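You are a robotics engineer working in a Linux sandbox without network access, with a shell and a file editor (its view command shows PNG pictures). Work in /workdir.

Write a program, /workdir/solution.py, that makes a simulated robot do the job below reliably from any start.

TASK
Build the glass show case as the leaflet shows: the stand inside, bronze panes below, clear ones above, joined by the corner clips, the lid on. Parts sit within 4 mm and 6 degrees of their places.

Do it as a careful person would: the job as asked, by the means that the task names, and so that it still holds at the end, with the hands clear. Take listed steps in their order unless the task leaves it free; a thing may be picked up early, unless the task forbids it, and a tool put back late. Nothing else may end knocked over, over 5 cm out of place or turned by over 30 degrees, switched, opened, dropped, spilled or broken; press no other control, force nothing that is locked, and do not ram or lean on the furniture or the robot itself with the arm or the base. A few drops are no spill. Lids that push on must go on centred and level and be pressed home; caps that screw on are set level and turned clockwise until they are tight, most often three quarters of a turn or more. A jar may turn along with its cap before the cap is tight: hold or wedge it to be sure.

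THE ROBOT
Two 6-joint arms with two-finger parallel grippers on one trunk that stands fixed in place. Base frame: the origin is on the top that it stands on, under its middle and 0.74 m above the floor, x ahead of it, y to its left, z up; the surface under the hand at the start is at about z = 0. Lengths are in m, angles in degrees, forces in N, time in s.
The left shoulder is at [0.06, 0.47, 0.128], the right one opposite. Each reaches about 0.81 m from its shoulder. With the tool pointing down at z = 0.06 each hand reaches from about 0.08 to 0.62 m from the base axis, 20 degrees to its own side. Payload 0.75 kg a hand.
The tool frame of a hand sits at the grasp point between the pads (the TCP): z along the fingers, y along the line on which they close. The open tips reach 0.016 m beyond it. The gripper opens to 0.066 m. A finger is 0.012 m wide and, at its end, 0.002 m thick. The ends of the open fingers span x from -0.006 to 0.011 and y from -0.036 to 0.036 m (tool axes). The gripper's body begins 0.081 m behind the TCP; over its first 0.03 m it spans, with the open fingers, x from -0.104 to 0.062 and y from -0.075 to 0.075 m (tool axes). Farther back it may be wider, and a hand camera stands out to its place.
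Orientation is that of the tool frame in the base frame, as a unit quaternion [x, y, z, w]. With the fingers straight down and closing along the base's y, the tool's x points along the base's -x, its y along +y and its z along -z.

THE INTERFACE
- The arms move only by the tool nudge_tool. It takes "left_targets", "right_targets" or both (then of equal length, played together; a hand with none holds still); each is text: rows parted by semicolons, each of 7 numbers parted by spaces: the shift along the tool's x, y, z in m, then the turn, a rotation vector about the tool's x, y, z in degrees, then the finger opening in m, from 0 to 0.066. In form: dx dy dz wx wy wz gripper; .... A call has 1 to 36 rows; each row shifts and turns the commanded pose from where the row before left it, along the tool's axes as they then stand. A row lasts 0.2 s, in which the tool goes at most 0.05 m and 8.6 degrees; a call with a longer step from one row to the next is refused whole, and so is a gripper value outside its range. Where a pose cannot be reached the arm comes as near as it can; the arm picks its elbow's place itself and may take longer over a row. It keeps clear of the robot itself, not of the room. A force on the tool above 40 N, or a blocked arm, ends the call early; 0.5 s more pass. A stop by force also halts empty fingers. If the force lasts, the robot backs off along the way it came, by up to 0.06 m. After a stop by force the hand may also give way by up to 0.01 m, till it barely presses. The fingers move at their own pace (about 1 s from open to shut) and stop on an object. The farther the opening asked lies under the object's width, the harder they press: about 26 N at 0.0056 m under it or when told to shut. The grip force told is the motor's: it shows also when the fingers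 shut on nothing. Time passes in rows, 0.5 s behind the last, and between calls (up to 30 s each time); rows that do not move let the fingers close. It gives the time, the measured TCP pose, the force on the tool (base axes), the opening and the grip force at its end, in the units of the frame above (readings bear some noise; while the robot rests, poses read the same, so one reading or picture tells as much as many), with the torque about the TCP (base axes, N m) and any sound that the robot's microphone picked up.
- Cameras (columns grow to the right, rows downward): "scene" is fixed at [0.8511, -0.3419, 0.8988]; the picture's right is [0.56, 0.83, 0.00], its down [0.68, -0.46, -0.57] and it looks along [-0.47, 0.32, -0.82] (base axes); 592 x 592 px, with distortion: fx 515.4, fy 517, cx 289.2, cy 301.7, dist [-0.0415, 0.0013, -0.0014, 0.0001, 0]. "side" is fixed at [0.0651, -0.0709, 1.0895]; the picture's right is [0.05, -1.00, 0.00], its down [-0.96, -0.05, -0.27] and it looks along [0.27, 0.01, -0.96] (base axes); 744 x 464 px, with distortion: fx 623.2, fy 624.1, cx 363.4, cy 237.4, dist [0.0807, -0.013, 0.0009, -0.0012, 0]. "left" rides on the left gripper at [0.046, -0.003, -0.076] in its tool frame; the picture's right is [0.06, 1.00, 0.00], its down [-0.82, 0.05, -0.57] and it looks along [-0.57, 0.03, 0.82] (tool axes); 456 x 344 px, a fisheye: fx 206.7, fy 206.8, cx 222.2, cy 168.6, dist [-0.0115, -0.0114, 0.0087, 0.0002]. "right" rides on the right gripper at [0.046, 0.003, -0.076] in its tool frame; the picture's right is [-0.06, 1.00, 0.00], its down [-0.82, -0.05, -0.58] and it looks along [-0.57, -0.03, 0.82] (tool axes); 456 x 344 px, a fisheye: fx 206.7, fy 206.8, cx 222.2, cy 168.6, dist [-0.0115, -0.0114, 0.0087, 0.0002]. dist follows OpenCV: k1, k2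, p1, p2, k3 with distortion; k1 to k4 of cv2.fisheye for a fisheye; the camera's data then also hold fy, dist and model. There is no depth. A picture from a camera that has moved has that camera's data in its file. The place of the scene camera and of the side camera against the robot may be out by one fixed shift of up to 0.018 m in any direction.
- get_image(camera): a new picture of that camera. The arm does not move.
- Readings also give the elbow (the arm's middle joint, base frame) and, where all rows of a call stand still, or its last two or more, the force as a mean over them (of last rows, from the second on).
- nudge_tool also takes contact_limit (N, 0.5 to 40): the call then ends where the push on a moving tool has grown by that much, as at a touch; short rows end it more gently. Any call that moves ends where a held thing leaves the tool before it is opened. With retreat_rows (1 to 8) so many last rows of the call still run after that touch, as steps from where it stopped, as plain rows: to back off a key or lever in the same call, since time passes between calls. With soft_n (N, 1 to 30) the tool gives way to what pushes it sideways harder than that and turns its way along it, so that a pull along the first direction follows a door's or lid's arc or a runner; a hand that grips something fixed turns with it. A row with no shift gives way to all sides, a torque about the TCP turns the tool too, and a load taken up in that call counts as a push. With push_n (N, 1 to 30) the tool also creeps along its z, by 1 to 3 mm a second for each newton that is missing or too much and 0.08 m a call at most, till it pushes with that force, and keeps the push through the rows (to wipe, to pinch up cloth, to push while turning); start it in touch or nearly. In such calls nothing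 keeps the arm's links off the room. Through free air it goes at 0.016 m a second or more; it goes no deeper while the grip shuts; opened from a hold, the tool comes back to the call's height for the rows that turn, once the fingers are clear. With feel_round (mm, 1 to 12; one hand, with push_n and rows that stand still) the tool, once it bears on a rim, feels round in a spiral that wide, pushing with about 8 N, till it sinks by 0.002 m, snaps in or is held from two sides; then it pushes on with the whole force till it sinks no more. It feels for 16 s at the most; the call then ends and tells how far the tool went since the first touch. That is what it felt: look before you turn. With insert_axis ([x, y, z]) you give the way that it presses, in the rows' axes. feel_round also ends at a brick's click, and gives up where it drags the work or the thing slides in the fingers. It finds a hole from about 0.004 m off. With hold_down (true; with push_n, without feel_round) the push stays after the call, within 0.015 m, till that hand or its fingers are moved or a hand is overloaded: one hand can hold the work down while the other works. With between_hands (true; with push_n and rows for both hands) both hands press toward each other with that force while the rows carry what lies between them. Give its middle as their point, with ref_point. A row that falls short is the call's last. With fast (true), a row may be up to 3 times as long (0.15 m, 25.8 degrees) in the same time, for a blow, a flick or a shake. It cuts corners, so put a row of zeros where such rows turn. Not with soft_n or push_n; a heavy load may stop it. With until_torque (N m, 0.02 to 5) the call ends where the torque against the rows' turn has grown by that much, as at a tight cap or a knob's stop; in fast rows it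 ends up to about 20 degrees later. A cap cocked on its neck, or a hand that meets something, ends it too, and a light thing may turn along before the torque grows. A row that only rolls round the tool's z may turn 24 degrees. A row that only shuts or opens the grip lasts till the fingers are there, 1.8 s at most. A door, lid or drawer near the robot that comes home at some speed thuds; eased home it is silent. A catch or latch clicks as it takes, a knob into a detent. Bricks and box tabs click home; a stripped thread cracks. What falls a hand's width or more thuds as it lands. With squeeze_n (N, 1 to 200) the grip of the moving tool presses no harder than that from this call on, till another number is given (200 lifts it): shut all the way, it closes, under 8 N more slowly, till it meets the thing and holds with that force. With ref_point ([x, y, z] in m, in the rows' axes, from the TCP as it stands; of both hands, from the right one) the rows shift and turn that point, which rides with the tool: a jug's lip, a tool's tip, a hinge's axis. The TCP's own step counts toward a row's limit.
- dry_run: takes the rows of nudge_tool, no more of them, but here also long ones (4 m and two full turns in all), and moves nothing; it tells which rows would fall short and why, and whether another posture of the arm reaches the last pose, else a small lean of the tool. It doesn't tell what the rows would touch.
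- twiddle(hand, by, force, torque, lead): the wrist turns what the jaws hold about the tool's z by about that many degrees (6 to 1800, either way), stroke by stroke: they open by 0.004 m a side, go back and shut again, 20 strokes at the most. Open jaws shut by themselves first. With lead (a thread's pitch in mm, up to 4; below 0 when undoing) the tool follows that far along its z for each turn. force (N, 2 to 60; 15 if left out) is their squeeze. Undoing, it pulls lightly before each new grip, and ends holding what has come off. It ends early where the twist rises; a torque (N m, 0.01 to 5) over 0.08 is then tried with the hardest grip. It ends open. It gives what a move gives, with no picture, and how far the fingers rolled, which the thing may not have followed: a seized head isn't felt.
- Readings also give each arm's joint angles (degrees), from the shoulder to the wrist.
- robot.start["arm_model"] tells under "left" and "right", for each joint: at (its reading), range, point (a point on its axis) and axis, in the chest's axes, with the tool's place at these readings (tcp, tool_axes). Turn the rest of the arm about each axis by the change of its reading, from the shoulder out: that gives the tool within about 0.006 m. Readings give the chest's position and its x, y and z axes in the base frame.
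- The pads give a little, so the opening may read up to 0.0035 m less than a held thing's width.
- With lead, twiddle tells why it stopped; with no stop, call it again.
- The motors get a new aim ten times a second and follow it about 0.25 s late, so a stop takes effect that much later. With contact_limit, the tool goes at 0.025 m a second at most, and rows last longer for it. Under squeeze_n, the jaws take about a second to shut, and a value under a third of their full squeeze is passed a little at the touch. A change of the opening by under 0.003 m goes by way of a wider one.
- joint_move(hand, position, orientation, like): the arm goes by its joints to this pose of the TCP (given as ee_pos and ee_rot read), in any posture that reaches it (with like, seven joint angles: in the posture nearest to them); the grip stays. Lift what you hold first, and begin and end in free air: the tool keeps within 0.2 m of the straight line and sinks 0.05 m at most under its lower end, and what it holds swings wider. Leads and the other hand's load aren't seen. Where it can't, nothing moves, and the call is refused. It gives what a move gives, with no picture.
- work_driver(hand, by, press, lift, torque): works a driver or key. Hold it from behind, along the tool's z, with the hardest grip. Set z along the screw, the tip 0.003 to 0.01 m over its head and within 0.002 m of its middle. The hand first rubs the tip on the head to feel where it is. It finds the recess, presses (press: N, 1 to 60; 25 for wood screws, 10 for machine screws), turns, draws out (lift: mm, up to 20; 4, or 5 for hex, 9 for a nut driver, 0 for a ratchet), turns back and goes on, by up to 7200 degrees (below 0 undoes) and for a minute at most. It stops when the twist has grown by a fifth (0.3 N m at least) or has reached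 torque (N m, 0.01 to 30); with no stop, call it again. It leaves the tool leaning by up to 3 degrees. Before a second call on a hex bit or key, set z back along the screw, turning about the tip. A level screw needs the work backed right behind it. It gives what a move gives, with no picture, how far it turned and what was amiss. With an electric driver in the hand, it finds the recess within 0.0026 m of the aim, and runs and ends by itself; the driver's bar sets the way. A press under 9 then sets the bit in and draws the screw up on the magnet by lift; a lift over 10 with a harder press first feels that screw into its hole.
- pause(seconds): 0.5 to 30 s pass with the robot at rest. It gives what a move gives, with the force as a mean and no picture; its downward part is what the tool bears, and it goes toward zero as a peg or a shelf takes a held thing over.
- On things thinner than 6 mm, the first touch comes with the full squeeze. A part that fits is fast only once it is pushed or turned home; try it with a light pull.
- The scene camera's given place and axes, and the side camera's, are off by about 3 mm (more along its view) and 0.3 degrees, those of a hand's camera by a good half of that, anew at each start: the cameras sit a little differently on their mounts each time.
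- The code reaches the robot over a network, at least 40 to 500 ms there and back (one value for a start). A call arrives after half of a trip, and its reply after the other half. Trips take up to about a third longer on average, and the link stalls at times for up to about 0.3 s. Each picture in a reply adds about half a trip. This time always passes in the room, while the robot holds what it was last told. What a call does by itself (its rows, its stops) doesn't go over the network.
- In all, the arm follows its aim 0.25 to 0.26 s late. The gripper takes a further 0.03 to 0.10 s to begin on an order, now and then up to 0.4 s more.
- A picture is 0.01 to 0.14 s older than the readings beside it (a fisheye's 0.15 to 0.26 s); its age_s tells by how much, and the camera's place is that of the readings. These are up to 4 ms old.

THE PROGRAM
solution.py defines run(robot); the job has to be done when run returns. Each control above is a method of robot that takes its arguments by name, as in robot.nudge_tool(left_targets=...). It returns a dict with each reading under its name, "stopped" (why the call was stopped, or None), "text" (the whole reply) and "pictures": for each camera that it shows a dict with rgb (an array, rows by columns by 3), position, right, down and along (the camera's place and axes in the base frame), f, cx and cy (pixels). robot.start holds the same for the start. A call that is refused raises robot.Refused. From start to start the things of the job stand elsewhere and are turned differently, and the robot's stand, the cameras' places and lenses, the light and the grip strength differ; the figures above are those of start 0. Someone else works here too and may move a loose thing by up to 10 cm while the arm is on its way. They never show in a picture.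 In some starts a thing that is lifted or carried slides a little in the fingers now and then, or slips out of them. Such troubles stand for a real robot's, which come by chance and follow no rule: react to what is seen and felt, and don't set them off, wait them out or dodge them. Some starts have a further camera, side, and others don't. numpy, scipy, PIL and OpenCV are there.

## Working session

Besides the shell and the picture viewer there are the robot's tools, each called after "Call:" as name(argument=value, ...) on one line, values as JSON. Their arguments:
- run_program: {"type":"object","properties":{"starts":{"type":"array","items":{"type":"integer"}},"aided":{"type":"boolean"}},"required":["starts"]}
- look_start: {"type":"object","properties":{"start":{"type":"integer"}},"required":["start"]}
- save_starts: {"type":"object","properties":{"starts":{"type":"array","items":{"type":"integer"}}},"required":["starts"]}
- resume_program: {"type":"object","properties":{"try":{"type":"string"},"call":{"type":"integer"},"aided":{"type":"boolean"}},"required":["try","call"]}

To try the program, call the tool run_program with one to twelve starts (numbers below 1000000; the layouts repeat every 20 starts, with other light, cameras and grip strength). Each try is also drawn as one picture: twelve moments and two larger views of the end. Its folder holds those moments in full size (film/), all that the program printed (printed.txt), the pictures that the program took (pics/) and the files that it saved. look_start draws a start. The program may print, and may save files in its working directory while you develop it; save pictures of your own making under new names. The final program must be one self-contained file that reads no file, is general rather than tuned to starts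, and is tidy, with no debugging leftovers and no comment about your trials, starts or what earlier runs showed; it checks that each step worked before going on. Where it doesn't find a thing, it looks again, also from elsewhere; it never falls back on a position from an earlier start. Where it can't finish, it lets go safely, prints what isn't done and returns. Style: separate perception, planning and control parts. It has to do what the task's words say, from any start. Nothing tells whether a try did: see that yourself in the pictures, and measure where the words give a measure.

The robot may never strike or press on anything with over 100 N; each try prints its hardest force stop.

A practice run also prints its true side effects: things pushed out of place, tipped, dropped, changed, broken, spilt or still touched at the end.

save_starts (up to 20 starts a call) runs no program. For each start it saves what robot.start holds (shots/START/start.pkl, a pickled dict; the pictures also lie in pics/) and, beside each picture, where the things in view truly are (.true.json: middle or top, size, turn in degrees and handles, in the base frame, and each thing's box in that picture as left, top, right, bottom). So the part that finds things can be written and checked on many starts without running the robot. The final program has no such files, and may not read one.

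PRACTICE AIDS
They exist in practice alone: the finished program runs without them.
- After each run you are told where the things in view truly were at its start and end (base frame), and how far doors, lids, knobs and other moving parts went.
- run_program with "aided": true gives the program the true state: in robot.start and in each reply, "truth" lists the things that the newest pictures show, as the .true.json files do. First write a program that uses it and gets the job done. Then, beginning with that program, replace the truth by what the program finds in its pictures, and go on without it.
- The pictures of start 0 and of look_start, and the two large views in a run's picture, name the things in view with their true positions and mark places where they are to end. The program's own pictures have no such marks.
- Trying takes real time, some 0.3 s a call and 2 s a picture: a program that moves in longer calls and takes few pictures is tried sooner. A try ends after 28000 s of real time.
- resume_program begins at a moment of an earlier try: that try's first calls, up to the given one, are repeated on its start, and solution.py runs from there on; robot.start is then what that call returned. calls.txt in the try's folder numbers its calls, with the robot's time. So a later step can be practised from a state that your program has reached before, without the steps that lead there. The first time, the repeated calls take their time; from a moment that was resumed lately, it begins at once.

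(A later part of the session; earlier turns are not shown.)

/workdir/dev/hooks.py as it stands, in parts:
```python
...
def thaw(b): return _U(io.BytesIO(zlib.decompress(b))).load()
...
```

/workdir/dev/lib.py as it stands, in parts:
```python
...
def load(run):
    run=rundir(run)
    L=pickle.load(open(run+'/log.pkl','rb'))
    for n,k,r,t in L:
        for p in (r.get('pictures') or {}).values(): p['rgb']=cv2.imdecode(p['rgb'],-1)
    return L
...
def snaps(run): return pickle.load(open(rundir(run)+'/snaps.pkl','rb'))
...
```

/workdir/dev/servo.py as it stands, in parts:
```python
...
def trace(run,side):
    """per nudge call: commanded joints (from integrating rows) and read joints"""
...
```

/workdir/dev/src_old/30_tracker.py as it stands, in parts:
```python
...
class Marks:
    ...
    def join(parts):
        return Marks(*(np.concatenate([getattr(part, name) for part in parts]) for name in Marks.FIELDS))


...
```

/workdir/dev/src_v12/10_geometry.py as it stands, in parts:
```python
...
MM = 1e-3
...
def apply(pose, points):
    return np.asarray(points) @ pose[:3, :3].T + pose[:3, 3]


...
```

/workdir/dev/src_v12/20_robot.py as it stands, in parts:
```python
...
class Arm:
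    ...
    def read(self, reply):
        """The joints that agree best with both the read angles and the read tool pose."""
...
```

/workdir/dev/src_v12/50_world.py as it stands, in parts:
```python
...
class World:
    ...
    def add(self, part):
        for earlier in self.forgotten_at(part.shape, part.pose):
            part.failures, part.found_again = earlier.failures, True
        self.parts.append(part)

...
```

```bash
cd /workdir; cat src/50_world.py; sed -n 150,251p src/55_search.py
```

```text
# ======================================================================================
# Perception: what is where
# ======================================================================================

class Trouble(Exception):
    """A step could not be done as planned."""


class Hopeless(Exception):
    """The job cannot be finished."""


class Part:
    """One piece of the case. It is racked, lies about, has fallen, is held, or is built in and then has a place."""

    def __init__(self, shape, pose, racked=False):
        self.shape, self.pose, self.racked = shape, pose, racked
        self.place = self.holder = None
        self.failures, self.recognised = [], True
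        self.tired = self.shifted = self.found_again = self.fallen = False

    def body(self):
        return self.shape.body.at(self.pose)

    def solid(self):
        return self.shape.solid.at(self.pose)

    def level(self):
        return self.body().points[:, 2].min()

    def top(self):
        return self.body().points[:, 2].max()

    def height_over(self, seat):
        return (apply(inverse(seat) @ self.pose, self.shape.keys) - self.shape.keys)[:, 2].max()

    def sideways_of(self, place):
        """How far its middle and its top are beside where they belong."""
        points = self.shape.body.points
        points = np.array([points.mean(0), points[points[:, 2] > points[:, 2].max() - MM].mean(0)])
        return np.linalg.norm((apply(self.pose, points) - apply(place, points))[:, :2], axis=1).max()

    def lying_spread(self, shifted):
        """The spread of its pose when it may have slid by some millimetres; on the board's edge it may also tilt."""
        points = self.body().points
        on_edge = np.ptp(ground_under(points + 4 * MM * NORMALS[:, None])) > 0
        sigmas = mm_deg(shifted, shifted, *((1, 2, 2) if on_edge else (0.5, 0.5, 0.5)), 5)
        return spread_about(self.pose, frame(None, points.mean(0)), sigmas)

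    def fallen_spread(self, size):
        """The spread of its pose when it may be off in every way by some millimetres and degrees."""
        return spread_about(self.pose, frame(None, self.body().points.mean(0)), size * mm_deg(1, 1, 1, 1, 1, 1))

    def rest(self):
        """The index of the rest that is nearest to how it lies."""
        ups = np.array([[(rest @ twin)[2, :3] for twin in self.shape.twins] for rest in self.shape.rests])
        return (ups @ self.pose[2, :3]).max(1).argmax()


class World:
    """The parts that are known, and the space in which missing ones may be."""

    ANYWHERE = box((-300, 400), (-700, 700), (0, 75))

    def __init__(self, base):
        self.base = base
        self.parts = [Part(shape, pose, racked=True) for shape, pose in RACK_SLOTS]
        self.untouched, self.forgotten = set(self.parts), []
        self.unexplored = [self.ANYWHERE]

    def landmarks(self):
        return [(BENCH, np.eye(4))] + [(part.shape, part.pose) for part in self.parts if part in self.untouched]

    def obstacles(self, without=()):
        parts = [part.body() for part in self.parts if part not in without]
        return union([BENCH.body, TRUNK.at(self.base)] + parts + self.unexplored)

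    def hiders(self, without=()):
        parts = [part.solid() for part in self.parts if part.shape.opaque and part not in without]
        return union([BENCH.hiders, TRUNK.at(self.base)] + parts)

    def known(self, without=()):
        """Everything that may be seen on the board and the table, apart from the robot's arms."""
        parts = [part.solid() for part in self.parts if part not in without]
        return union([BENCH.fittings, union([TRUNK, FEET]).at(self.base)] + parts)

    def spare(self, shape):
        return [part for part in self.parts if part.shape is shape and part.place is None]

    def lacks(self, shape):
        return sum(part.shape is shape for part in self.parts) < len(shape.places)

    def lacking(self):
        return [shape for shape in BUILD_ORDER if self.lacks(shape)]

    def forget(self, part):
        """Gives up what is known of a part. Until it is found, it may be where it was, below that, or lie anywhere."""
        points = part.body().points
        self.parts.remove(part)
        self.forgotten.append(part)
        self.unexplored += [self.ANYWHERE, hull(np.r_[points, points * (1, 1, 0)] / MM)]
        if isinstance(part.shape, Pane):
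            self.unexplored.append(cylinder(170, 0, 160).at(shift(*points.mean(0)[:2], 0)))

    def forgotten_at(self, shape, pose):
        return [part for part in self.forgotten if part.shape is shape and shape.apart(part.pose, pose) < 7 * MM]

    def add(self, part):
        for earlier in self.forgotten_at(part.shape, part.pose):
            part.failures, part.found_again = earlier.failures, True
        self.parts.append(part)

    def free_slots(self):
        taken = [part.pose[:3, 3] for part in self.parts if part.racked]
        return [pose for _, pose in RACK_SLOTS if all(np.abs(pose[:3, 3] - other).max() > 0.02 for other in taken)]

    def lying_near(self, part, distance):
        """The other loose parts within some distance of one, the nearest first."""
        gaps = {other: other.body().gaps(part.body()).min() for other in self.parts if other.shape.rests and other.place is None}
        return [other for other in sorted(gaps, key=gaps.get) if other is not part and gaps[other] < distance]

    def next_shape(self):
        return next((shape for shape in BUILD_ORDER if self.open_places(shape)), None)

    def built(self):
        return [part for part in self.parts if part.place is not None]

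    def open_places(self, shape):
        taken = [part.place[:3, 3] for part in self.built() if part.shape is shape]
        return [place for place in shape.places if all(np.abs(place[:3, 3] - other).max() > MM for other in taken)]

    def bearers(self, shape, place):
        """The built-in parts that a part goes into or onto at this place, each with the key that meets it."""
        return [(part, key) for key in apply(place, shape.keys) for part in self.built() if part.shape is not shape
                and shape.body.at(place).gaps(part.shape.body.at(part.place)).min() < 2 * MM
                and part.shape.body.at(part.place).hides(key, key[None] + MM * EZ, 3 * MM)[0]]

    def seat_for(self, shape, place):
        """The place, moved along with the parts that bear it as they now stand."""
        rows, misses = [np.diag(1 / mm_deg(5, 5, 5, 0.3, 0.3, 1.5))], [np.zeros(6)]
        for part, key in self.bearers(shape, place):
            weights = part.shape.binds[:, None] * part.place[:3, :3].T / (0.5 * MM)
            rows.append(weights @ swing([key - place[:3, 3]])[0])
            misses.append(weights @ (apply(part.pose @ inverse(part.place), key) - key))
        return nudged(place, np.linalg.lstsq(np.concatenate(rows), np.concatenate(misses), rcond=None)[0])


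def find_base(view):
    """The robot's base frame within the case frame, from where the tan board lies on the green table; or None."""
    cell, half = 0.004, 0.48
    x, y = np.meshgrid(np.arange(-0.45, 1.15, cell), np.arange(-0.85, 0.85, cell), indexing="ij")
    pixels = view.project(np.stack([x, y, np.full(x.shape, BOARD_TOP)], -1), view.read_pose)
    tan, green = (np.linalg.norm(tints(view.colours(pixels)) - tint, axis=-1) < 0.19 for tint in (TAN, GREEN))
    evidence = ((tan * 1.0 - green) * view.inside(pixels)).astype(np.float32)
    grid = np.stack(np.meshgrid(*[np.arange(-half, half, cell)] * 2, [0.0], indexing="ij"), -1)[:, :, 0]
    matches = []
    for yaw in np.arange(-44, 45, 2) * DEG:
        u, v, _ = np.moveaxis(grid @ rot(EZ, yaw), -1, 0)
        outside = np.maximum(np.abs(u - 0.03) - 0.165, np.abs(v) - 0.42)
        felt = np.maximum(np.abs(u), np.abs(v)) < 0.055
        template = ((outside < 0) * 1.0 - (outside >= 0) * (outside < 0.04) - 2.0 * felt).astype(np.float32)
        _, score, _, (column, row) = cv2.minMaxLoc(cv2.matchTemplate(evidence, template, cv2.TM_CCORR))
        matches.append((score / np.abs(template).sum(), x[row, 0] + half, y[0, column] + half, yaw))
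    _, case_x, case_y, yaw = max(matches)
    base = inverse(shift(case_x, case_y, 0) @ turn(EZ, yaw))
    spread = mm_deg(12, 12, 12, *((2, 2, 2) if view.fisheye else (0.4, 0.4, 1.2)))
    fit = Fit(lambda x: [Sighting(view, BENCH, motion(x * spread) @ base @ view.read_pose)], 6,
              lambda x: BENCH.hiders, (20, 6, 3), 3000)
    view.pose = motion(fit.x * spread) @ base @ view.read_pose
    step = fit.x * spread * (1, 1, 0, 0, 0, 1)
    return motion(step) @ base if fit.support()[0] > 0.3 else None


def locate_robot(robot):
    """The robot's base frame within the case frame, from the first picture in which the bench is recognised."""
    cameras = [camera for camera in ("scene", "side", *SIDES) if camera in robot.start["pictures"]]
    fresh = (robot.get_image(camera=camera)["pictures"][camera] for camera in cameras)
    for picture in itertools.chain((robot.start["pictures"][camera] for camera in cameras), fresh):
        base = find_base(View(picture))
        if base is not None:
            return base
    raise Hopeless("no camera shows the board with the plinth")


class Sight:
    """Takes pictures, works out where each was taken from, and measures parts in them."""

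    VIEW_NOISE = mm_deg(0.5, 0.5, 0.5, 0.1, 0.1, 0.1)
    SEAT_NOISE = mm_deg(0.2, 0.2, 0.2, 0.03, 0.03, 0.03)

    def __init__(self, robot, world, hands):
        self.robot, self.world, self.hands = robot, world, hands

    def look(self, hand):
        """A picture from a hand's camera. If the bench is recognised in it, that also calibrates the arm."""
        view = View(self.robot.get_image(camera=hand.side)["pictures"][hand.side], hand.lens.gains)
        if hand.part is None and hand.width > 0.02:
            self.find_seat(hand, view)
        view.hand = hand
        view.pose, view.spread, _ = hand.expect_camera(self.VIEW_NOISE)
        others = [other.outline() for other in self.hands if other is not hand]
        view.blockers = union([hand.in_own_sight(hand.width)] + [body.at(inverse(view.pose)) for body in others])
        if not self.find_camera(hand, view, self.VIEW_NOISE):
            self.find_camera(hand, view, 9 * self.VIEW_NOISE)
        return view

    def find_camera(self, hand, view, noise):
        """Fits the camera's pose to the landmarks; tells whether they were recognised."""
        landmarks, hiders = self.world.landmarks(), self.world.hiders()
        pose, spread, _ = forecast = hand.expect_camera(noise)
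        doubt = view.doubt(spread, 0.2)
        reaches, tries, least = ((int(min(3 * doubt, 50)), 9, 3), 20000, (0.48, 100)) if doubt > 6 else ((7, 3), 600, (0.35, 15))
        fit = Fit(lambda x: [Sighting(view, shape, pose @ motion(spread @ x), at) for shape, at in landmarks], 6,
                  lambda x: hiders, reaches, tries)
        recognised = np.greater(fit.support(), least).all()
        if recognised:
            view.pose, view.spread = pose @ motion(spread @ fit.x), spread @ np.linalg.cholesky(fit.covariance)
            hand.model.learn(forecast, fit, self.VIEW_NOISE)
            hand.carry()
        return recognised

    def find_seat(self, hand, view):
        model, shape = hand.model, Fingers(hand.width)
        seat, spread, _ = forecast = model.expect(model.seat, self.SEAT_NOISE)
        fit = Fit(lambda x: [Sighting(view, shape, seat @ motion(spread @ x))], 6, lambda x: None,
                  (14, 4) if np.abs(spread).max() > 1.2 * MM else (4,), 600)
        if fit.support()[0] > 0.6:
            model.learn(forecast, fit, self.SEAT_NOISE)

    def measure(self, views, guesses, reach=9):
        """Fits parts to pictures. guesses: for each part a pose, and its spread along the part's own axes.

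        Gives for each part its pose, the share of its edges that were found and their number, also for the last view alone.
        """
        parts = list(guesses)
        still = self.world.hiders(parts)
        riders = {view.hand.part: index for index, view in enumerate(views) if view.hand is not None}

        def poses(x):
            steps = x[len(views):].reshape(-1, 6)
            cameras = [view.pose @ motion(view.spread @ step) for view, step in zip(views, steps)]
            found = [pose @ motion(spread @ step) for (pose, spread), step in zip(guesses.values(), steps[len(views):])]
            return cameras, [cameras[riders[part]] @ inverse(views[riders[part]].pose) @ pose if part in riders else pose
                             for part, pose in zip(parts, found)]

        def layout(x):
            cameras, found = poses(x)
            return [Sighting(view, part.shape, camera, pose, part.shape.swell * blur)
                    for part, pose in zip(parts, found) for view, camera, blur in zip(views, cameras, x)]

        def hiders(x):
            return union([still] + [part.shape.solid.at(pose) for part, pose in zip(parts, poses(x)[1]) if part.shape.opaque])

        fit = Fit(layout, 7 * len(views) + 6 * len(parts), hiders, (reach, 5, 3) if reach > 9 else (reach, 3), 300 * reach)
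        probes = np.arange(len(parts) * len(views)).reshape(len(parts), -1)
        return {part: Finding(pose, *fit.support(own), fit.support(own[-1:])) for part, pose, own in zip(parts, poses(fit.x)[1], probes)}


Finding = collections.namedtuple("Finding", "pose support count in_last_view")


def spread_about(pose, pivot, sigmas):
    """The spread of a part's pose, in its own axes, from independent shifts and turns along a pivot's axes."""
    relative = inverse(pose) @ pivot
    rotation = relative[:3, :3]
    return np.block([[rotation, np.cross(relative[:3, 3], rotation.T).T], [np.zeros((3, 3)), rotation]]) * sigmas


                    return Part(self.shape, poses[merits.argmax()])
        return None


def standing_part(sight, views, shape):
    """A missing part that the pictures show in a place where it can be by now, or in a rack, with its support; or None."""
    world = sight.world
    places = world.open_places(shape) if BUILD_ORDER.index(shape) <= BUILD_ORDER.index(world.next_shape()) else []
    parts = [Part(shape, pose) for pose in places] + [Part(shape, pose, True) for pose in world.free_slots() if not shape.rests]
    spreads = [np.diag(2 * (shape.in_rack if part.racked else shape.slack)) for part in parts]
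    findings = [(sight.measure(views, {part: (part.pose, spread)}, 14)[part], part) for part, spread in zip(parts, spreads)]
    for found, part in sorted(findings, key=lambda pair: -pair[0].support)[:1]:
        if found.support > 0.42 and found.count > 30:
            part.place, part.pose = None if part.racked else part.pose, found.pose
            return part, found.support
    return None, 0


def missing_part(sight, clues, shape, spot):
    """A missing part of a shape that some pictures of a spot show, or None."""
    views = [each.view for each in clues]
    if shape.rests:
        return Search(sight, clues, shape).best() or standing_part(sight, views, shape)[0]
    standing, support = standing_part(sight, views, shape)
    fallen, rival = PaneSearch(sight, views, shape).best(spot)
    return fallen if standing is None or rival > support + 0.1 else standing


def find_missing(sight, views, spot=None):
    """Adds to the world those of the missing parts that the pictures show."""
    world = sight.world
    clues = [Clues(view, world.known()) for view in views]
    for shape in (LID, STAND, CLIP, BRONZE, CLEAR):
        while len(views) > 1 and world.lacks(shape):
            part = missing_part(sight, clues, shape, spot)
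            if part is None:
                break
            world.add(part)
            for each in clues:
                each.cover(part.solid())
    if not world.lacking():
        world.unexplored = []


def confirm(sight, view, part):
    """The pose of a part that is about to be picked up, from a picture taken just above it; None if it is not there."""
    if part.fallen:
        found = sight.measure([view], {part: (part.pose, part.fallen_spread(2))}, 14)[part]
        return found.pose if found.support > 0.25 else None
    if part.shape.rests and part.level() < BOARD_TOP + 5 * MM:
        merit, pose = Search(sight, [Clues(view, sight.world.known([part]))], part.shape).judge(part.pose)
        return pose if merit > Search.CONVINCING or part.found_again else None
    found = sight.measure([view], {part: (part.pose, np.diag(part.shape.in_rack if part.racked else part.shape.slack))}, 14)[part]
    return found.pose if found.support > 0.35 else part.pose


def measure_in_hand(sight, views, hand, others):
    """Fits a held part, and others with it. The part may have slid or turned between the pads, even by a lot."""
    part, tool = hand.part, views[0].pose @ inverse(hand.model.seat())
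    hand.grasp(part, hand.grip, part.pose)

    def fit(pose, reach):
        return sight.measure(views, {part: (pose, hand.spread_of_part()), **others}, reach)

    def scan(slid, turned):
        pose = tool @ shift(*tool[2, :3] * (-1, 0, -1) * slid * MM) @ about(PAD, turn(EY, turned * DEG)) @ hand.hold
        return sight.measure(views, {part: (pose, hand.spread_of_part(part.shape.sliding))}, 30)[part]

    def clarity(found):
        """The hand's own camera sees a pane edge on, and cannot tell whether it has slid."""
        support, count = found.in_last_view if isinstance(part.shape, Pane) else (found.support, found.count)
        return support * count / (count + 4)

    def gain(slip):
        """A slip has to show the more plainly the larger it is, above all if it is not the way that things fall."""
        step = offset(tool @ shift(*PAD), slip.pose @ inverse(findings[part].pose) @ tool @ shift(*PAD))
        size = np.linalg.norm(step / mm_deg(3, 3, 6, 8, 8, 8))
        return clarity(slip) - clarity(findings[part]) - 0.04 + 0.15 * np.expm1(-size ** 2)

    holds = [hand.hold] + [inverse(hand.grip.tool)] * int(hand.off_centre() > 4 * MM)
    findings = max((fit(tool @ hold, 16) for hold in holds), key=lambda each: clarity(each[part]))
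    slips = [scan(4, 0)]
    if max(clarity(findings[part]), clarity(slips[0])) < part.shape.usual_support:
        slips += [scan(slid, turned) for slid in (0, part.shape.longest_slide) for turned in (-36, -18, 0, 18, 36)]
    slip = max(slips, key=gain)
    return fit(slip.pose, 9) if gain(slip) > 0 else findings


def slide_of_pane(view, hand):
    """How far a held pane has slid down between the pads, from the picture of that hand's camera."""
    shape, camera = PaneEdgeOn(hand.part.shape), hand.model.camera(hand.joints)
    spread = hand.spread_of_part() * (0.8, 0.8, 0.8, 1, 0.4, 1)

    def likelihood(drop):
        pose = raised(hand.part.pose, -drop)
        fit = Fit(lambda x: [Sighting(view, shape, camera, pose @ motion(spread @ x[:6]), Pane.swell * x[6])], 7,
                  lambda x: None, (9, 3), 2000)
        return fit.score + Fit.TRUST * np.log(2) * fit.support()[1] - 3 * (drop > 0)

    return max(np.arange(0, 30, 5) * MM, key=likelihood)
```

```bash
cd /workdir; cat src/40_shapes.py
```

```text
# ======================================================================================
# The things: their shapes (in mm), their edges as cameras see them, and how they are held and fitted
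# ======================================================================================

QUARTERS = [turn(EZ, k * np.pi / 2) for k in range(4)]
NORMALS = np.array([quarter[:3, 0] for quarter in QUARTERS])
BOARD_TOP, PLINTH_TOP, WALL_LINE = 15 * MM, 43 * MM, 61 * MM

Grip = collections.namedtuple("Grip", "tool width")
Scoop = collections.namedtuple("Scoop", "cost grip tool opening way_in")
Entry = collections.namedtuple("Entry", "touch dip path")


def square(reach, height, length=None):
    """The four sides of a square about the z axis, in the order of NORMALS."""
    length = reach if length is None else length
    return np.array([apply(quarter, [(reach, -length, height), (reach, length, height)]) for quarter in QUARTERS]) * MM


def grips_at(point, closing, approach, tilts, width):
    """Grips on one point, leaning about the closing line, with the camera on either side."""
    ways = [(rot(closing, tilt * DEG) @ approach, side * closing) for tilt in tilts for side in (1, -1)]
    return [Grip(frame(np.c_[np.cross(y, z), y, z], np.array(point) * MM) @ shift(*-PAD), width * MM) for z, y in ways]


def turned_grips(grips, turns):
    return [Grip(pose @ grip.tool, grip.width) for pose in turns for grip in grips]


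def resting(body, pose):
    """The pose lowered until the body stands on z = 0, centred over the origin."""
    points = apply(pose, body.points)
    return shift(*-(points.max(0) + points.min(0))[:2] / 2, -points[:, 2].min()) @ pose


class Bench:
    """What stays put: the table and what is around it, the board with the plinth and the racks, and the leaflet."""

    BOARD = ((-135, 195), (-420, 420), (0, 15))
    plinth = box((-82, 82), (-82, 82), (15, 43))
    racks = union([box((-12, 149), (132 * side, 218 * side), (15, 31)) for side in (1, -1)])
    leaflet = hull([(x, y, z) for x, z in ((200, 0), (345, 270), (410, 270), (410, 0)) for y in (-570, -95)])
    table = box((-900, 900), (-1200, 1200), (-50, 0))
    walls = union([box((-900, 900), (-800, -608), (0, 1200)), box((420, 600), (-800, 900), (0, 1200)),
                   box((100, 600), (660, 900), (0, 1200))])
    fittings = union([box((-97, 97), (-97, 97), (15, 25)), plinth, racks, leaflet])
    hiders = union([box(*BOARD), plinth, racks, leaflet])
    ground = union([table, block(*BOARD)])
    body = union([ground, fittings, walls])
    TABLE = np.array([0.385, 0.595])
    RIM = np.array([(195, -420, 15), (195, 420, 15), (-135, 420, 15), (-135, -420, 15)]) * MM

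    def marks(self, eye):
        rim = np.stack([self.RIM, np.roll(self.RIM, -1, 0)], 1)
        toward = NORMALS @ eye.point
        far = toward < (self.RIM * NORMALS).sum(1)
        marks = eye.lines(rim[far], NORMALS[far], cue(TAN, 0.4, -0.8))
        far, near = toward < 0.082, toward > 0.09
        marks += eye.lines(square(82, 43)[far], NORMALS[far], BRIGHTER)
        marks += eye.lines(square(82, 43)[near], NORMALS[near], ANY, 0.2)
        marks += eye.lines(square(82, 25, 56)[near], NORMALS[near], BRIGHTER, 0.2)
        marks += eye.lines(square(54.7, 43), NORMALS, cue(GREEN, 1), 0.3)
        marks += eye.lines(square(64.6, 43, 55), NORMALS, BRIGHTER, 0.3)
        return marks + eye.circle(15.2 * MM, PLINTH_TOP, ANY, 0.5)


class Fingers:
    """The two edges of each finger that the hand's own camera sees against the background."""

    EDGES = np.array([[(-3.36, 0.46, 10.9), (-24.25, 6.26, -46.6)], [(8.36, 2.83, 14.4), (14.2, 15.1, -14.3)]]) * MM
    OUTWARD = np.array([(-1, -1, 0), (0, 1, 1)])

    def __init__(self, width):
        self.edges = self.EDGES + EY * width / 2

    def marks(self, eye):
        mirror = np.array([1, -1, 1])
        return eye.lines([self.edges, self.edges * mirror], np.r_[self.OUTWARD, self.OUTWARD * mirror], BRIGHTER)


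class Lathed:
    """A round brass piece, from the radii and heights of its profile."""

    CUE = cue(BRASS, 0.8, -0.2, 0.4)

    def __init__(self, profile):
        self.profile = np.array(profile, float)
        self.body = self.solid(32)

    def solid(self, count):
        rings = [ring(radius, height, count) for radius, height in self.profile]
        return union([hull(np.r_[low, high]) for low, high in zip(rings, rings[1:])])

    def marks(self, eye):
        bearing, distance = np.arctan2(eye.point[1], eye.point[0]), np.hypot(*eye.point[:2]) / MM
        sides = [[rot(EZ, bearing + side * np.arccos(min(1, low[0] / distance))) @ (low[0], 0, end[1]) for end in (low, high)]
                 for low, high in zip(self.profile, self.profile[1:]) if low[0] == high[0] for side in (1, -1)]
        marks = eye.lines(np.array(sides) * MM, contrast=self.CUE)
        for radius, height in self.profile * MM:
            marks += eye.circle(radius, height, self.CUE)
        return eye.outline(marks, self.body)


class Shape:
    """A kind of part.

    places: its poses in the finished case. twins: the turns that leave it as it is. rests: how it can lie about,
    the way it is built in first. keys: the points that enter first, depth: how far they enter, and binds: how firmly
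    it holds a neighbour along its axes. slack: how far it may be off its place once it is built in. play: how much
    wider than the part the fingers open, and off_centre: how far from the planned point they may hold it.
    """

    opaque = True
    round_grip = False
    twins = [np.eye(4)]
    rests = tints = ()
    depth = 14 * MM
    binds = np.ones(3)
    play, leeway, off_centre = 20 * MM, 1.8 * MM, 7 * MM
    usual_support, swell = 0.38, 0
    in_hand = mm_deg(2, 0.6, 2, 1.5, 3, 1)
    sliding, longest_slide = mm_deg(2, 0, 2, 0, 3, 0), 8

    def apart(self, pose, other):
        """By how much two poses differ, at the point where they differ most."""
        points = self.body.points
        return min(np.linalg.norm(apply(pose @ twin, points) - apply(other, points), axis=1).max() for twin in self.twins)

    def makeshift(self, grip):
        """Whether a grip only serves to set the part down elsewhere or another way up."""
        return grip.width != self.grips[0].width

    def entry(self, attempt):
        """Relative to its place: the pose in which it comes to the opening, how far it dips, and its way on."""
        return Entry(shift(0, 0, self.depth), 7 * MM, [])


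class Stand(Shape):
    """Its origin is the middle of its foot's underside."""

    name = "stand"
    round_grip = True
    lathed = Lathed([(14.7, 0), (14.7, 20), (8, 26), (8, 50), (21.7, 55), (21.7, 67.5)])
    body = union([cylinder(15, 0, 24), cylinder(8, 24, 50, 6), cylinder(22.3, 52, 68)])
    solid = lathed.body
    twins = [turn(EZ, k * 15 * DEG) for k in range(24)]
    places = [shift(0, 0, 27 * MM)]
    depth = 16 * MM
    rests = [np.eye(4), resting(solid, turn(EY, 82.9 * DEG)), resting(solid, turn(EY, np.pi))]
    turns = (10, 360, 10)
    tints, darkest = [BRASS], 0
    grips = turned_grips(grips_at((0, 0, 60), EY, -EZ, (0, 15, 30, 45, 60, 82), 44)
                         + grips_at((0, 0, 57), EY, -EZ, (128, 140), 44) + grips_at((0, 0, 38), EY, -EZ, (64, 83), 16), twins)
    keys = ring(12, 0, 4) * MM
    slack = mm_deg(0.3, 0.3, 0.3, 0.7, 0.7, 0.01)
    swell = 0.5

    def marks(self, eye):
        return self.lathed.marks(eye) + eye.circle(14.7 * MM, 20 * MM, ANY, 0.7) + eye.circle(21.7 * MM, 67.5 * MM, ANY, 0.4)

    def entry(self, attempt):
        """It dips in with one side of its foot and wobbles, so that the hole's rim centres it."""
        def leaning(bearing, back, sunk):
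            heading = turn(EZ, (100 * attempt + bearing) * DEG)
            return heading @ shift(-back * MM, 0, self.depth - sunk * MM) @ turn(EY, 6 * DEG) @ inverse(heading)

        wobble = [leaning(bearing, 0, 3) for bearing in range(0, 241, 60)]
        return Entry(leaning(0, 1, -1.6), 3 * MM, wobble + [shift(0, 0, self.depth - 7.5 * MM)])


class Pane(Shape):
    """Its origin is the middle of its lower edge, its y its normal."""

    opaque = False
    body = solid = box((-54.5, 54.5), (-2.25, 2.25), (0, 109))
    edges = apply(shift(0, 0, 54.5 * MM) @ turn(EX, np.pi / 2), np.r_[square(54.5, 2.25), square(54.5, -2.25)])
    middle = 54.5 * MM * EZ
    twins = QUARTERS[::2]
    grips = turned_grips(grips_at((0, 0, 92), EY, -EZ, (0, 15, 30), 5) + grips_at((5, 0, 95), EY, -EZ, (42,), 5)
                         + grips_at((22, 0, 94), EY, -EZ, (30, 42, 52), 5) + grips_at((36, 0, 93), EY, -EZ, (52, 61, 70), 5), twins)
    keys = np.array([(-54.5, 0, 0), (54.5, 0, 0)]) * MM
    binds = np.array([0.3, 1, 1])
    in_hand = mm_deg(2, 0.4, 2, 0.45, 3, 0.5)
    in_rack = mm_deg(1.2, 0.7, 0.3, 1.4, 0.15, 0.4)
    sliding, longest_slide = mm_deg(5, 0, 5, 0, 2, 0), 18
    usual_support, swell = 0.55, 0.8
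    play, off_centre = 16 * MM, 8.5 * MM

    def __init__(self, name, rim_contrast, quarters, level, depth, slack):
        self.name, self.rim_contrast, self.depth, self.slack = name, rim_contrast, depth * MM, slack
        self.places = [QUARTERS[k] @ shift(0, WALL_LINE, level * MM) for k in quarters]

    def marks(self, eye):
        return eye.outline(eye.lines(self.edges, contrast=self.rim_contrast, weights=0.5), self.body)

    def apart(self, pose, other):
        return np.linalg.norm(self.body.at(pose).points[:, None] - self.body.at(other).points, axis=2).min(1).max()

    def scoops(self):
        """Ways to take a fallen pane by its edge. One finger passes under it; the hand may come at a slant from the +y side."""
        for along, depth, gap, slant in corners((-36, -18, 0, 18, 36), (15, 10), (6, 2.5), (0, 15, 30, 40)):
            opening, slanted = 18 + slant, about(np.array([0, -2.25, 109]) * MM, turn(EX, -slant * DEG))
            cost = (along / 50) ** 2 + 8 / depth + 2 / gap + (slant / 40) ** 2
            for grip in grips_at((along, 0, 109 - depth), EY, -EZ, (-40, -20, 0, 20, 40), 5):
                tool = slanted @ shift(0, (opening / 2 - 2.25 - gap) * MM, 0) @ grip.tool
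                yield Scoop(cost + grip.tool[0, 2] ** 2, grip, tool, opening * MM, unit(tool[:3, 2] - EZ))

    def entry(self, attempt):
        """It goes in with one corner first, slides up to the end of the gap, and then comes level."""
        side, across = (-1) ** attempt, (0, 0, 1.5, -1.5)[attempt % 4] * MM

        def slanted(angle, beyond, sunk):
            corner = shift(side * beyond * MM, across, self.depth - sunk * MM)
            return corner @ about(side * self.keys[1], turn(EY, side * angle * DEG))

        return Entry(slanted(4, -3, 0), 5 * MM, [slanted(4, 2.5, 5), slanted(0, 1.5, 8)])


class PaneEdgeOn:
    """A pane as the hand that holds it sees it: a strip, whose ends tell most about how it lies."""

    ENDS = np.array([[(x, y, z) for y in (-1.6, 1.6)] for x, z in corners((-54.5, 54.5), (0, 109))]) * MM

    def __init__(self, pane):
        self.pane = pane

    def marks(self, eye):
        return self.pane.marks(eye) + eye.outline(eye.lines(self.ENDS, weights=7), self.pane.body)


class Clip(Shape):
    """Its origin is the middle of its post; its slotted arms run along x and y."""

    name = "clip"
    CUE = cue(WHITE, 1, -0.2, 0.25)
    SWAP = frame(np.array([[0.0, 1, 0], [1, 0, 0], [0, 0, -1]]))
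    WALL = [(5.7, 15.5), (4.7, 15.5), (2.8, 11), (2.8, -11), (4.7, -15.5), (5.7, -15.5)]
    arm = union([hull([(x, side * y, z) for x in (5, 23.6) for y, z in wall]) for wall in [WALL] for side in (1, -1)]
                + [box((5, 23.6), (-3, 3), (-1.5, 1.5))])
    solid = union([box((-5.7, 5.7), (-5.7, 5.7), (-15.5, 15.5)), arm, arm.at(SWAP)])
    body = union([box((-5.7, 23.6), (-5.7, 5.7), (-15.5, 15.5)), box((-5.7, 5.7), (-5.7, 23.6), (-15.5, 15.5))])
    twins = [np.eye(4), SWAP]
    places = [quarter @ shift(-WALL_LINE, -WALL_LINE, 138 * MM) for quarter in QUARTERS]
    rests = [resting(body, np.eye(4)), resting(body, turn(EX, np.pi / 2)), resting(body, turn(EX, -np.pi / 2)),
             resting(body, turn(EX, np.pi / 2) @ turn(EZ, -135 * DEG))]
    turns = (360, 360, 360, 360)
    tints, darkest = [GREY], 0.27
    grips = turned_grips(grips_at((17.5, 0, 5), EY, -EZ, (0, 15, 30, 45, 60), 11.4)
                         + grips_at((17.5, 0, -5), EY, EZ, (0, -15, -30, -45, -60), 11.4)
                         + grips_at((17.5, 0, 0), EY, -EX, (0,), 11.4)
                         + grips_at((9, 0, 4), EX, -EZ, (36, 45, 54, 63), 29.3)
                         + grips_at((9, 0, -4), EX, EZ, (-36, -45, -54, -63), 29.3)
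                         + grips_at((7.4, 7.4, 7), unit(EX - EY), -EZ, (38, 45, 54, 63), 41.4)
                         + grips_at((-1.8, -1.8, 0), EZ, unit(EX + EY), (0, 22, 45), 31), twins)
    keys = np.array([(16, 0, -15.5), (0, 16, -15.5)]) * MM
    slack = mm_deg(1.5, 1.5, 0.4, 1, 1, 1)
    play, off_centre = 16 * MM, 4.5 * MM

    def __init__(self):
        walls = np.array([[(y * side, z) for y, z in self.WALL] for side in (1, -1)])
        ends = np.concatenate([np.full((2, 6, 1), 23.6), walls], 2)
        lines = [np.stack([ends, np.roll(ends, 1, 1)], 2), np.stack([ends, ends - (17.9, 0, 0)], 2),
                 [[(x, -5.7, z), (x, 5.7, z)] for x, z in corners((-5.7, 5.7), (-15.5, 15.5))],
                 [[(23.6, -2.8, z), (23.6, 2.8, z)] for z in (-1.5, 1.5)]]
        lines = np.concatenate([np.reshape(group, (-1, 2, 3)) for group in lines]) * MM
        upright = np.array([[(x, x, -15.5), (x, x, 15.5)] for x in (-5.7, 5.7)]) * MM
        self.edges = np.r_[lines, apply(self.SWAP, lines), upright]

    def marks(self, eye):
        return eye.outline(eye.lines(self.edges, contrast=self.CUE), self.solid, creases=0.6)

    def entry(self, attempt):
        """It starts a little outside its place, so that the post clears the panes' ends; later attempts scan around that."""
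        outside = np.array([(1, 1), (1.9, 0.3), (1, 1), (0.3, 1.9), (2.1, 2.1), (-0.2, -0.2)])[attempt % 6] * MM
        return Entry(shift(*-outside, self.depth), 7.5 * MM, [])


class Lid(Shape):
    """Its origin is the middle of its skirt's lower edge."""

    name = "lid"
    round_grip = True
    knob = Lathed([(12, 28), (12, 42.5)])
    plate = union([box((-76, 76), (-76, 76), (8.3, 18)), box((-70.5, 70.5), (-70.5, 70.5), (0, 8.3))])
    body = solid = union([plate, cylinder(12, 18, 43)])
    twins = QUARTERS
    places = [shift(0, 0, 240 * MM)]
    rests = [np.eye(4)]
    turns = (90,)
    tints, darkest = [BROWN, BRASS], 0
    grips = turned_grips(grips_at((0, 0, 34), EY, -EZ, (0, 15, 30, 45), 24), Stand.twins)
    keys = np.array([apply(quarter, (61, 0, 0)) for quarter in QUARTERS]) * MM
    depth = 8 * MM
    slack = mm_deg(2, 2, 0.5, 0.5, 0.5, 1)
    swell = 0.5

    def marks(self, eye):
        edges = eye.lines(np.r_[square(76, 18), square(76, 8.3), square(70.5, 0)], contrast=cue(BROWN, 0.6, 0.5))
        return eye.outline(edges, self.plate) + self.knob.marks(eye)

    def entry(self, attempt):
        """It dips a little, and comes level on the rest of its way."""
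        return Entry(shift(0, 0, self.depth), 5 * MM, [np.eye(4)])


BENCH, STAND, CLIP, LID = Bench(), Stand(), Clip(), Lid()
BRONZE = Pane("bronze pane", cue(AMBER, 1, 0.4, 0.2), (2, 0, 3, 1), 27.3, 15.7, mm_deg(0.5, 0.35, 0.2, 0.3, 0.1, 0.2))
CLEAR = Pane("clear pane", cue(AQUA, 1, 0.15, 0.2), (0, 2, 3, 1), 139, 14.5, mm_deg(1.2, 1.5, 0.4, 1.8, 0.3, 0.7))
BUILD_ORDER = (STAND, BRONZE, CLIP, CLEAR, LID)
RACK_SLOTS = [(shape, shift((5 + 42 * index) * MM, side * 175 * MM, BOARD_TOP) @ turn(EZ, np.pi / 2))
              for shape, side in ((BRONZE, 1), (CLEAR, -1)) for index in range(4)]
```

```bash
cd /workdir; cat > dev/ps_list.py <<'E'
import glob,re,numpy as np
rows=[]
for d in sorted(glob.glob('/workdir/runs/027_*')):
    for l in open(d+'/trace.txt'):
        m=re.match(r'(\d+) PANESEARCH 6 ([\d.]+) at (\S+) (\S+) (\S+) tilt (\d+) err (\S+) (\S+) (\S+)',l)
        if m:
            e=np.array([float(m.group(k)) for k in (7,8,9)])
            rows.append((d[-3:],int(m.group(1)),float(m.group(2)),[float(m.group(k)) for k in (3,4,5)],int(m.group(6)),e))
seen=set()
for kind,f in (('TRUE',lambda e:np.linalg.norm(e)<5),('NEAR',lambda e:5<=np.linalg.norm(e)<25),('GHOST',lambda e:np.linalg.norm(e)>=25)):
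    print(kind)
    last=None
    for r in rows:
        if f(r[5]):
            key=(r[0],tuple(np.round(np.array(r[3])/15)))
            if kind=='TRUE' and key in seen: continue
            seen.add(key)
            print('  ',r[0],r[1],r[2],r[3],r[4],r[5] if kind=='NEAR' else '')
E
python3 dev/ps_list.py; cat dev/hooks.py
```

```text
TRUE
   503 152 0.72 [-14.1, 138.4, 40.4] 84 
   503 239 0.58 [72.9, 77.2, 97.9] 0 
   503 565 0.52 [23.1, 131.8, 87.6] 3 
   503 589 0.63 [76.9, 159.1, 34.5] 90 
   507 473 0.62 [-30.6, -213.3, 30.2] 78 
   509 342 0.61 [-12.4, -167.5, 33.5] 73 
   509 394 0.77 [-23.2, -160.7, 31.3] 75 
   509 410 0.68 [-14.1, -178.1, 33.3] 73 
   509 466 0.71 [15.2, -169.5, 33.7] 89 
   513 70 0.88 [-152.9, 24.7, 14.3] 78 
   513 122 0.67 [89.9, 174.4, 60.6] 55 
   513 173 0.79 [80.2, 174.2, 34.3] 90 
   513 196 0.68 [71.4, 193.6, 34.5] 90 
   514 80 0.54 [-8.6, 102.5, 44.3] 82 
   514 154 0.71 [-12.5, 82.1, 46.4] 82 
   514 279 0.68 [35.9, 156.7, 83.7] 20 
   514 317 0.68 [46.9, 155.7, 86.6] 5 
   515 140 0.91 [220.0, 310.1, 14.3] 81 
   515 247 0.57 [-20.4, 163.3, 33.8] 90 
   516 76 0.7 [-2.4, 90.6, 44.7] 81 
   516 130 0.68 [5.3, -77.7, 49.5] 56 
   516 237 0.57 [13.3, 133.4, 41.0] 84 
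   516 369 0.8 [159.7, 13.0, 18.6] 90 
   516 407 0.9 [170.4, 24.6, 18.0] 90 
   518 69 0.82 [-136.8, -6.4, 17.8] 73 
   518 206 0.89 [283.4, 198.6, 2.7] 90 
   518 423 0.74 [-134.8, -8.1, 20.7] 74 
   519 72 0.66 [-68.1, 60.8, 47.5] 85 
   519 187 0.83 [-37.1, 222.0, 29.1] 78 
   519 244 0.67 [99.5, 156.3, 33.7] 89 
   519 294 0.73 [-25.6, -48.6, 89.8] 36 
   524 125 0.92 [-131.1, -74.1, 24.7] 66 
   524 324 0.73 [99.5, 245.5, 28.8] 79 
NEAR
   503 497 0.48 [130.4, 175.1, 85.9] 0 [-0.6  0.1 15.9]
   514 299 0.57 [48.1, 174.5, 85.3] 6 [-2.9  1.5 15.3]
   515 156 0.51 [130.8, 174.9, 83.3] 0 [-0.2 -0.1 13.3]
   518 121 0.4 [46.6, 174.7, 84.1] 0 [-0.4 -0.3 14.1]
   519 132 0.58 [129.1, 175.2, 85.0] 0 [-1.9  0.2 15. ]
   519 282 0.58 [0.2, 61.4, 97.6] 1 [ 0.2 -0.6 15.6]
   524 74 0.66 [128.9, 169.5, 85.1] 0 [-2.1 -5.5 15.1]
   524 273 0.47 [60.6, -0.2, 97.8] 2 [-0.4  0.8 15.8]
GHOST
   503 70 0.41 [175.4, -106.0, 73.7] 23 
   503 85 0.48 [172.9, -276.0, 78.0] 20 
   503 105 0.47 [193.5, -73.0, 62.3] 5 
   503 298 0.41 [169.9, 47.4, 59.5] 32 
   503 335 0.52 [47.3, -70.4, 66.7] 57 
   503 367 0.41 [161.3, -202.6, 77.2] 29 
   503 414 0.62 [6.3, -67.4, 98.0] 7 
   503 438 0.41 [166.2, -106.8, 158.3] 4 
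   503 460 0.44 [354.0, 124.8, 48.1] 48 
   503 475 0.83 [200.5, 292.6, 53.3] 7 
   505 94 0.58 [-122.0, -256.3, 57.7] 20 
   507 407 0.38 [176.8, -183.2, 92.2] 56 
   507 457 0.41 [137.2, -302.6, 65.2] 49 
   507 489 0.39 [163.6, -302.8, 65.1] 36 
   507 535 0.41 [166.8, -49.3, 55.4] 37 
   507 598 0.41 [157.1, 292.4, 61.7] 40 
   509 358 0.41 [-12.4, -5.1, 183.7] 68 
   509 372 0.46 [180.6, -176.0, 59.2] 25 
   511 71 0.73 [164.9, -157.7, 85.5] 27 
   511 106 0.45 [204.4, -163.7, 70.4] 8 
   511 128 0.45 [198.1, -224.3, 70.8] 2 
   511 150 0.63 [200.9, -279.6, 63.8] 2 
   511 182 0.6 [189.6, -337.5, 69.2] 10 
   511 204 0.5 [230.7, -484.2, 59.5] 29 
   511 257 0.48 [184.0, -114.3, 111.8] 1 
   511 280 0.54 [199.0, -350.3, 66.6] 5 
   511 300 0.5 [199.7, -220.8, 75.1] 1 
   511 323 0.41 [231.6, -451.6, 80.7] 29 
   511 345 0.45 [188.3, -336.7, 64.8] 12 
   511 378 0.47 [214.9, -81.3, 65.4] 19 
   511 393 0.54 [203.8, -231.9, 65.3] 5 
   511 415 0.43 [200.9, -324.0, 67.0] 3 
   511 437 0.43 [242.2, -467.2, 79.1] 30 
   511 485 0.39 [240.9, -483.0, 79.0] 30 
   511 497 0.44 [190.5, -332.2, 66.0] 8 
   511 519 0.62 [195.2, -150.1, 72.4] 1 
   511 542 0.49 [198.7, -314.5, 66.3] 1 
   511 564 0.43 [207.3, -187.6, 69.7] 10 
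   511 585 0.51 [182.1, -317.8, 74.3] 18 
   511 607 0.43 [195.8, -381.1, 67.3] 3 
   511 629 0.52 [186.7, -263.8, 53.7] 17 
   513 302 0.39 [-191.4, 4.0, 43.8] 40 
   514 97 0.45 [-12.6, -149.6, 77.8] 2 
   514 119 0.45 [66.9, -8.9, 65.8] 34 
   514 139 0.46 [-95.9, -109.0, 61.8] 41 
   514 227 0.39 [70.0, -112.0, 87.5] 1 
   514 242 0.57 [172.5, -233.3, 61.4] 29 
   514 263 0.51 [241.4, -486.9, 76.5] 29 
   515 74 0.44 [62.5, -105.9, 82.9] 11 
   515 89 0.45 [-5.4, -171.5, 68.8] 7 
   515 172 0.39 [31.3, 158.9, 34.4] 85 
   516 189 0.42 [237.8, -81.2, 174.4] 18 
   516 203 0.75 [-16.3, 95.4, 107.7] 51 
   516 314 0.41 [-103.7, 205.7, 58.8] 37 
   516 347 0.39 [-25.9, 123.8, 65.3] 49 
   516 385 0.49 [193.8, 179.4, 63.6] 4 
   519 266 0.63 [-3.4, 104.9, 95.1] 47 
   524 222 0.4 [54.6, 167.2, 42.4] 80 
   524 238 0.4 [154.4, 2.8, 53.3] 48 
   524 253 0.5 [127.8, -167.6, 98.4] 1 
import pickle, io, time, traceback, sys, base64, zlib
np.set_printoptions(precision=2, suppress=True, linewidth=200)
U6 = mm_deg(1, 1, 1, 1, 1, 1)
class _P(pickle.Pickler):
    def persistent_id(s, o):
        if isinstance(o, type) and globals().get(o.__name__) is o: return ('g', o.__name__)
        if isinstance(o, Shape): return ('g', [k for k in ('STAND', 'BRONZE', 'CLIP', 'CLEAR', 'LID') if globals()[k] is o][0])
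        if o is globals().get('ROBOT', 0): return ('g', 'ROBOT')
        if isinstance(o, np.ndarray) and o.ndim == 3 and o.size > 100000: return ('none',)
class _U(pickle.Unpickler):
    def persistent_load(s, p): return globals()[p[1]] if p[0] == 'g' else None
def freeze(o):
    f = io.BytesIO(); _P(f, 4).dump(o); return zlib.compress(f.getvalue(), 1)
def thaw(b): return _U(io.BytesIO(zlib.decompress(b))).load()
def wrap(cls, name, before=None, after=None):
    old = getattr(cls, name)
    def new(s, *a, **k):
        if before: before(s, *a)
        r = old(s, *a, **k)
        if after: after(s, r, *a)
        return r
    setattr(cls, name, new)
```

```bash
cd /workdir; mkdir -p dev/ps; cat > dev/ps_extract.py <<'E'
exec(open('dev/lib.py').read())
import re
for d in sorted(glob.glob('/workdir/runs/027_*')):
    n=d[-3:]
    L=pickle.load(open(d+'/log.pkl','rb'));S=pickle.load(open(d+'/snaps.pkl','rb'))
    pl=np.array([t for l in L for t in (l[2].get('truth') or []) if t['name']=='case plinth'][0]['centre'])*(1,1,0)
    res={}
    for l in open(d+'/trace.txt'):
        m=re.match(r'(\d+) PANESEARCH 6 (.*)',l)
        if m: res.setdefault(int(m.group(1)),[]).append(m.group(2))
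    cnt=collections.Counter();seen=collections.Counter()
    for k,(tag,i,b) in enumerate(S):
        if tag!='panesearch': continue
        sight,views,shape,spot=thaw(b)
        T={}
        for l in L[i-12:i+1]:
            for t in (l[2].get('truth') or []):
                if t['name']==shape.name:
                    c=np.array(t['centre'])-pl;T[tuple(np.round(c/0.004))]=(c,t)
        known=[apply(p.pose,p.shape.middle) for p in sight.world.parts if p.shape is shape]
        missing=[(c,t) for c,t in T.values() if all(np.linalg.norm(c-q)>8*MM for q in known)]
        r=res[i][cnt[i]] if i in res and cnt[i]<len(res[i]) else '?';cnt[i]+=1
        key=(tuple(sorted(tuple(np.round(c/0.01)) for c,t in missing)),tuple(np.round(spot/0.03)))
        seen[key]+=1
        if seen[key]>3: continue
        pics=[L[v.index][2]['pictures'][L[v.index][1]['camera']] for v in views]
        pickle.dump((b,pics,missing,r),open('dev/ps/%s_%03d_%d.pkl'%(n,i,cnt[i]),'wb'))
        print(n,i,shape.name[:5],'spot',(spot/MM).round(),'| missing',' '.join('%s t%s'%((c/MM).round().astype(int),t.get('tilt')) for c,t in missing),'|',r[:34])
E
python3 dev/ps_extract.py > dev/ps/index.txt; wc -l dev/ps/index.txt; cut -c1-150 dev/ps/index.txt | sed 's/  */ /g'
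```

```text
0 dev/ps/index.txtTraceback (most recent call last):
  File "/workdir/dev/ps_extract.py", line 14, in <module>
    sight,views,shape,spot=thaw(b)
                           ~~~~^^^
  File "<string>", line 14, in thaw
  File "<string>", line 11, in persistent_load
KeyError: 'ROBOT'
```

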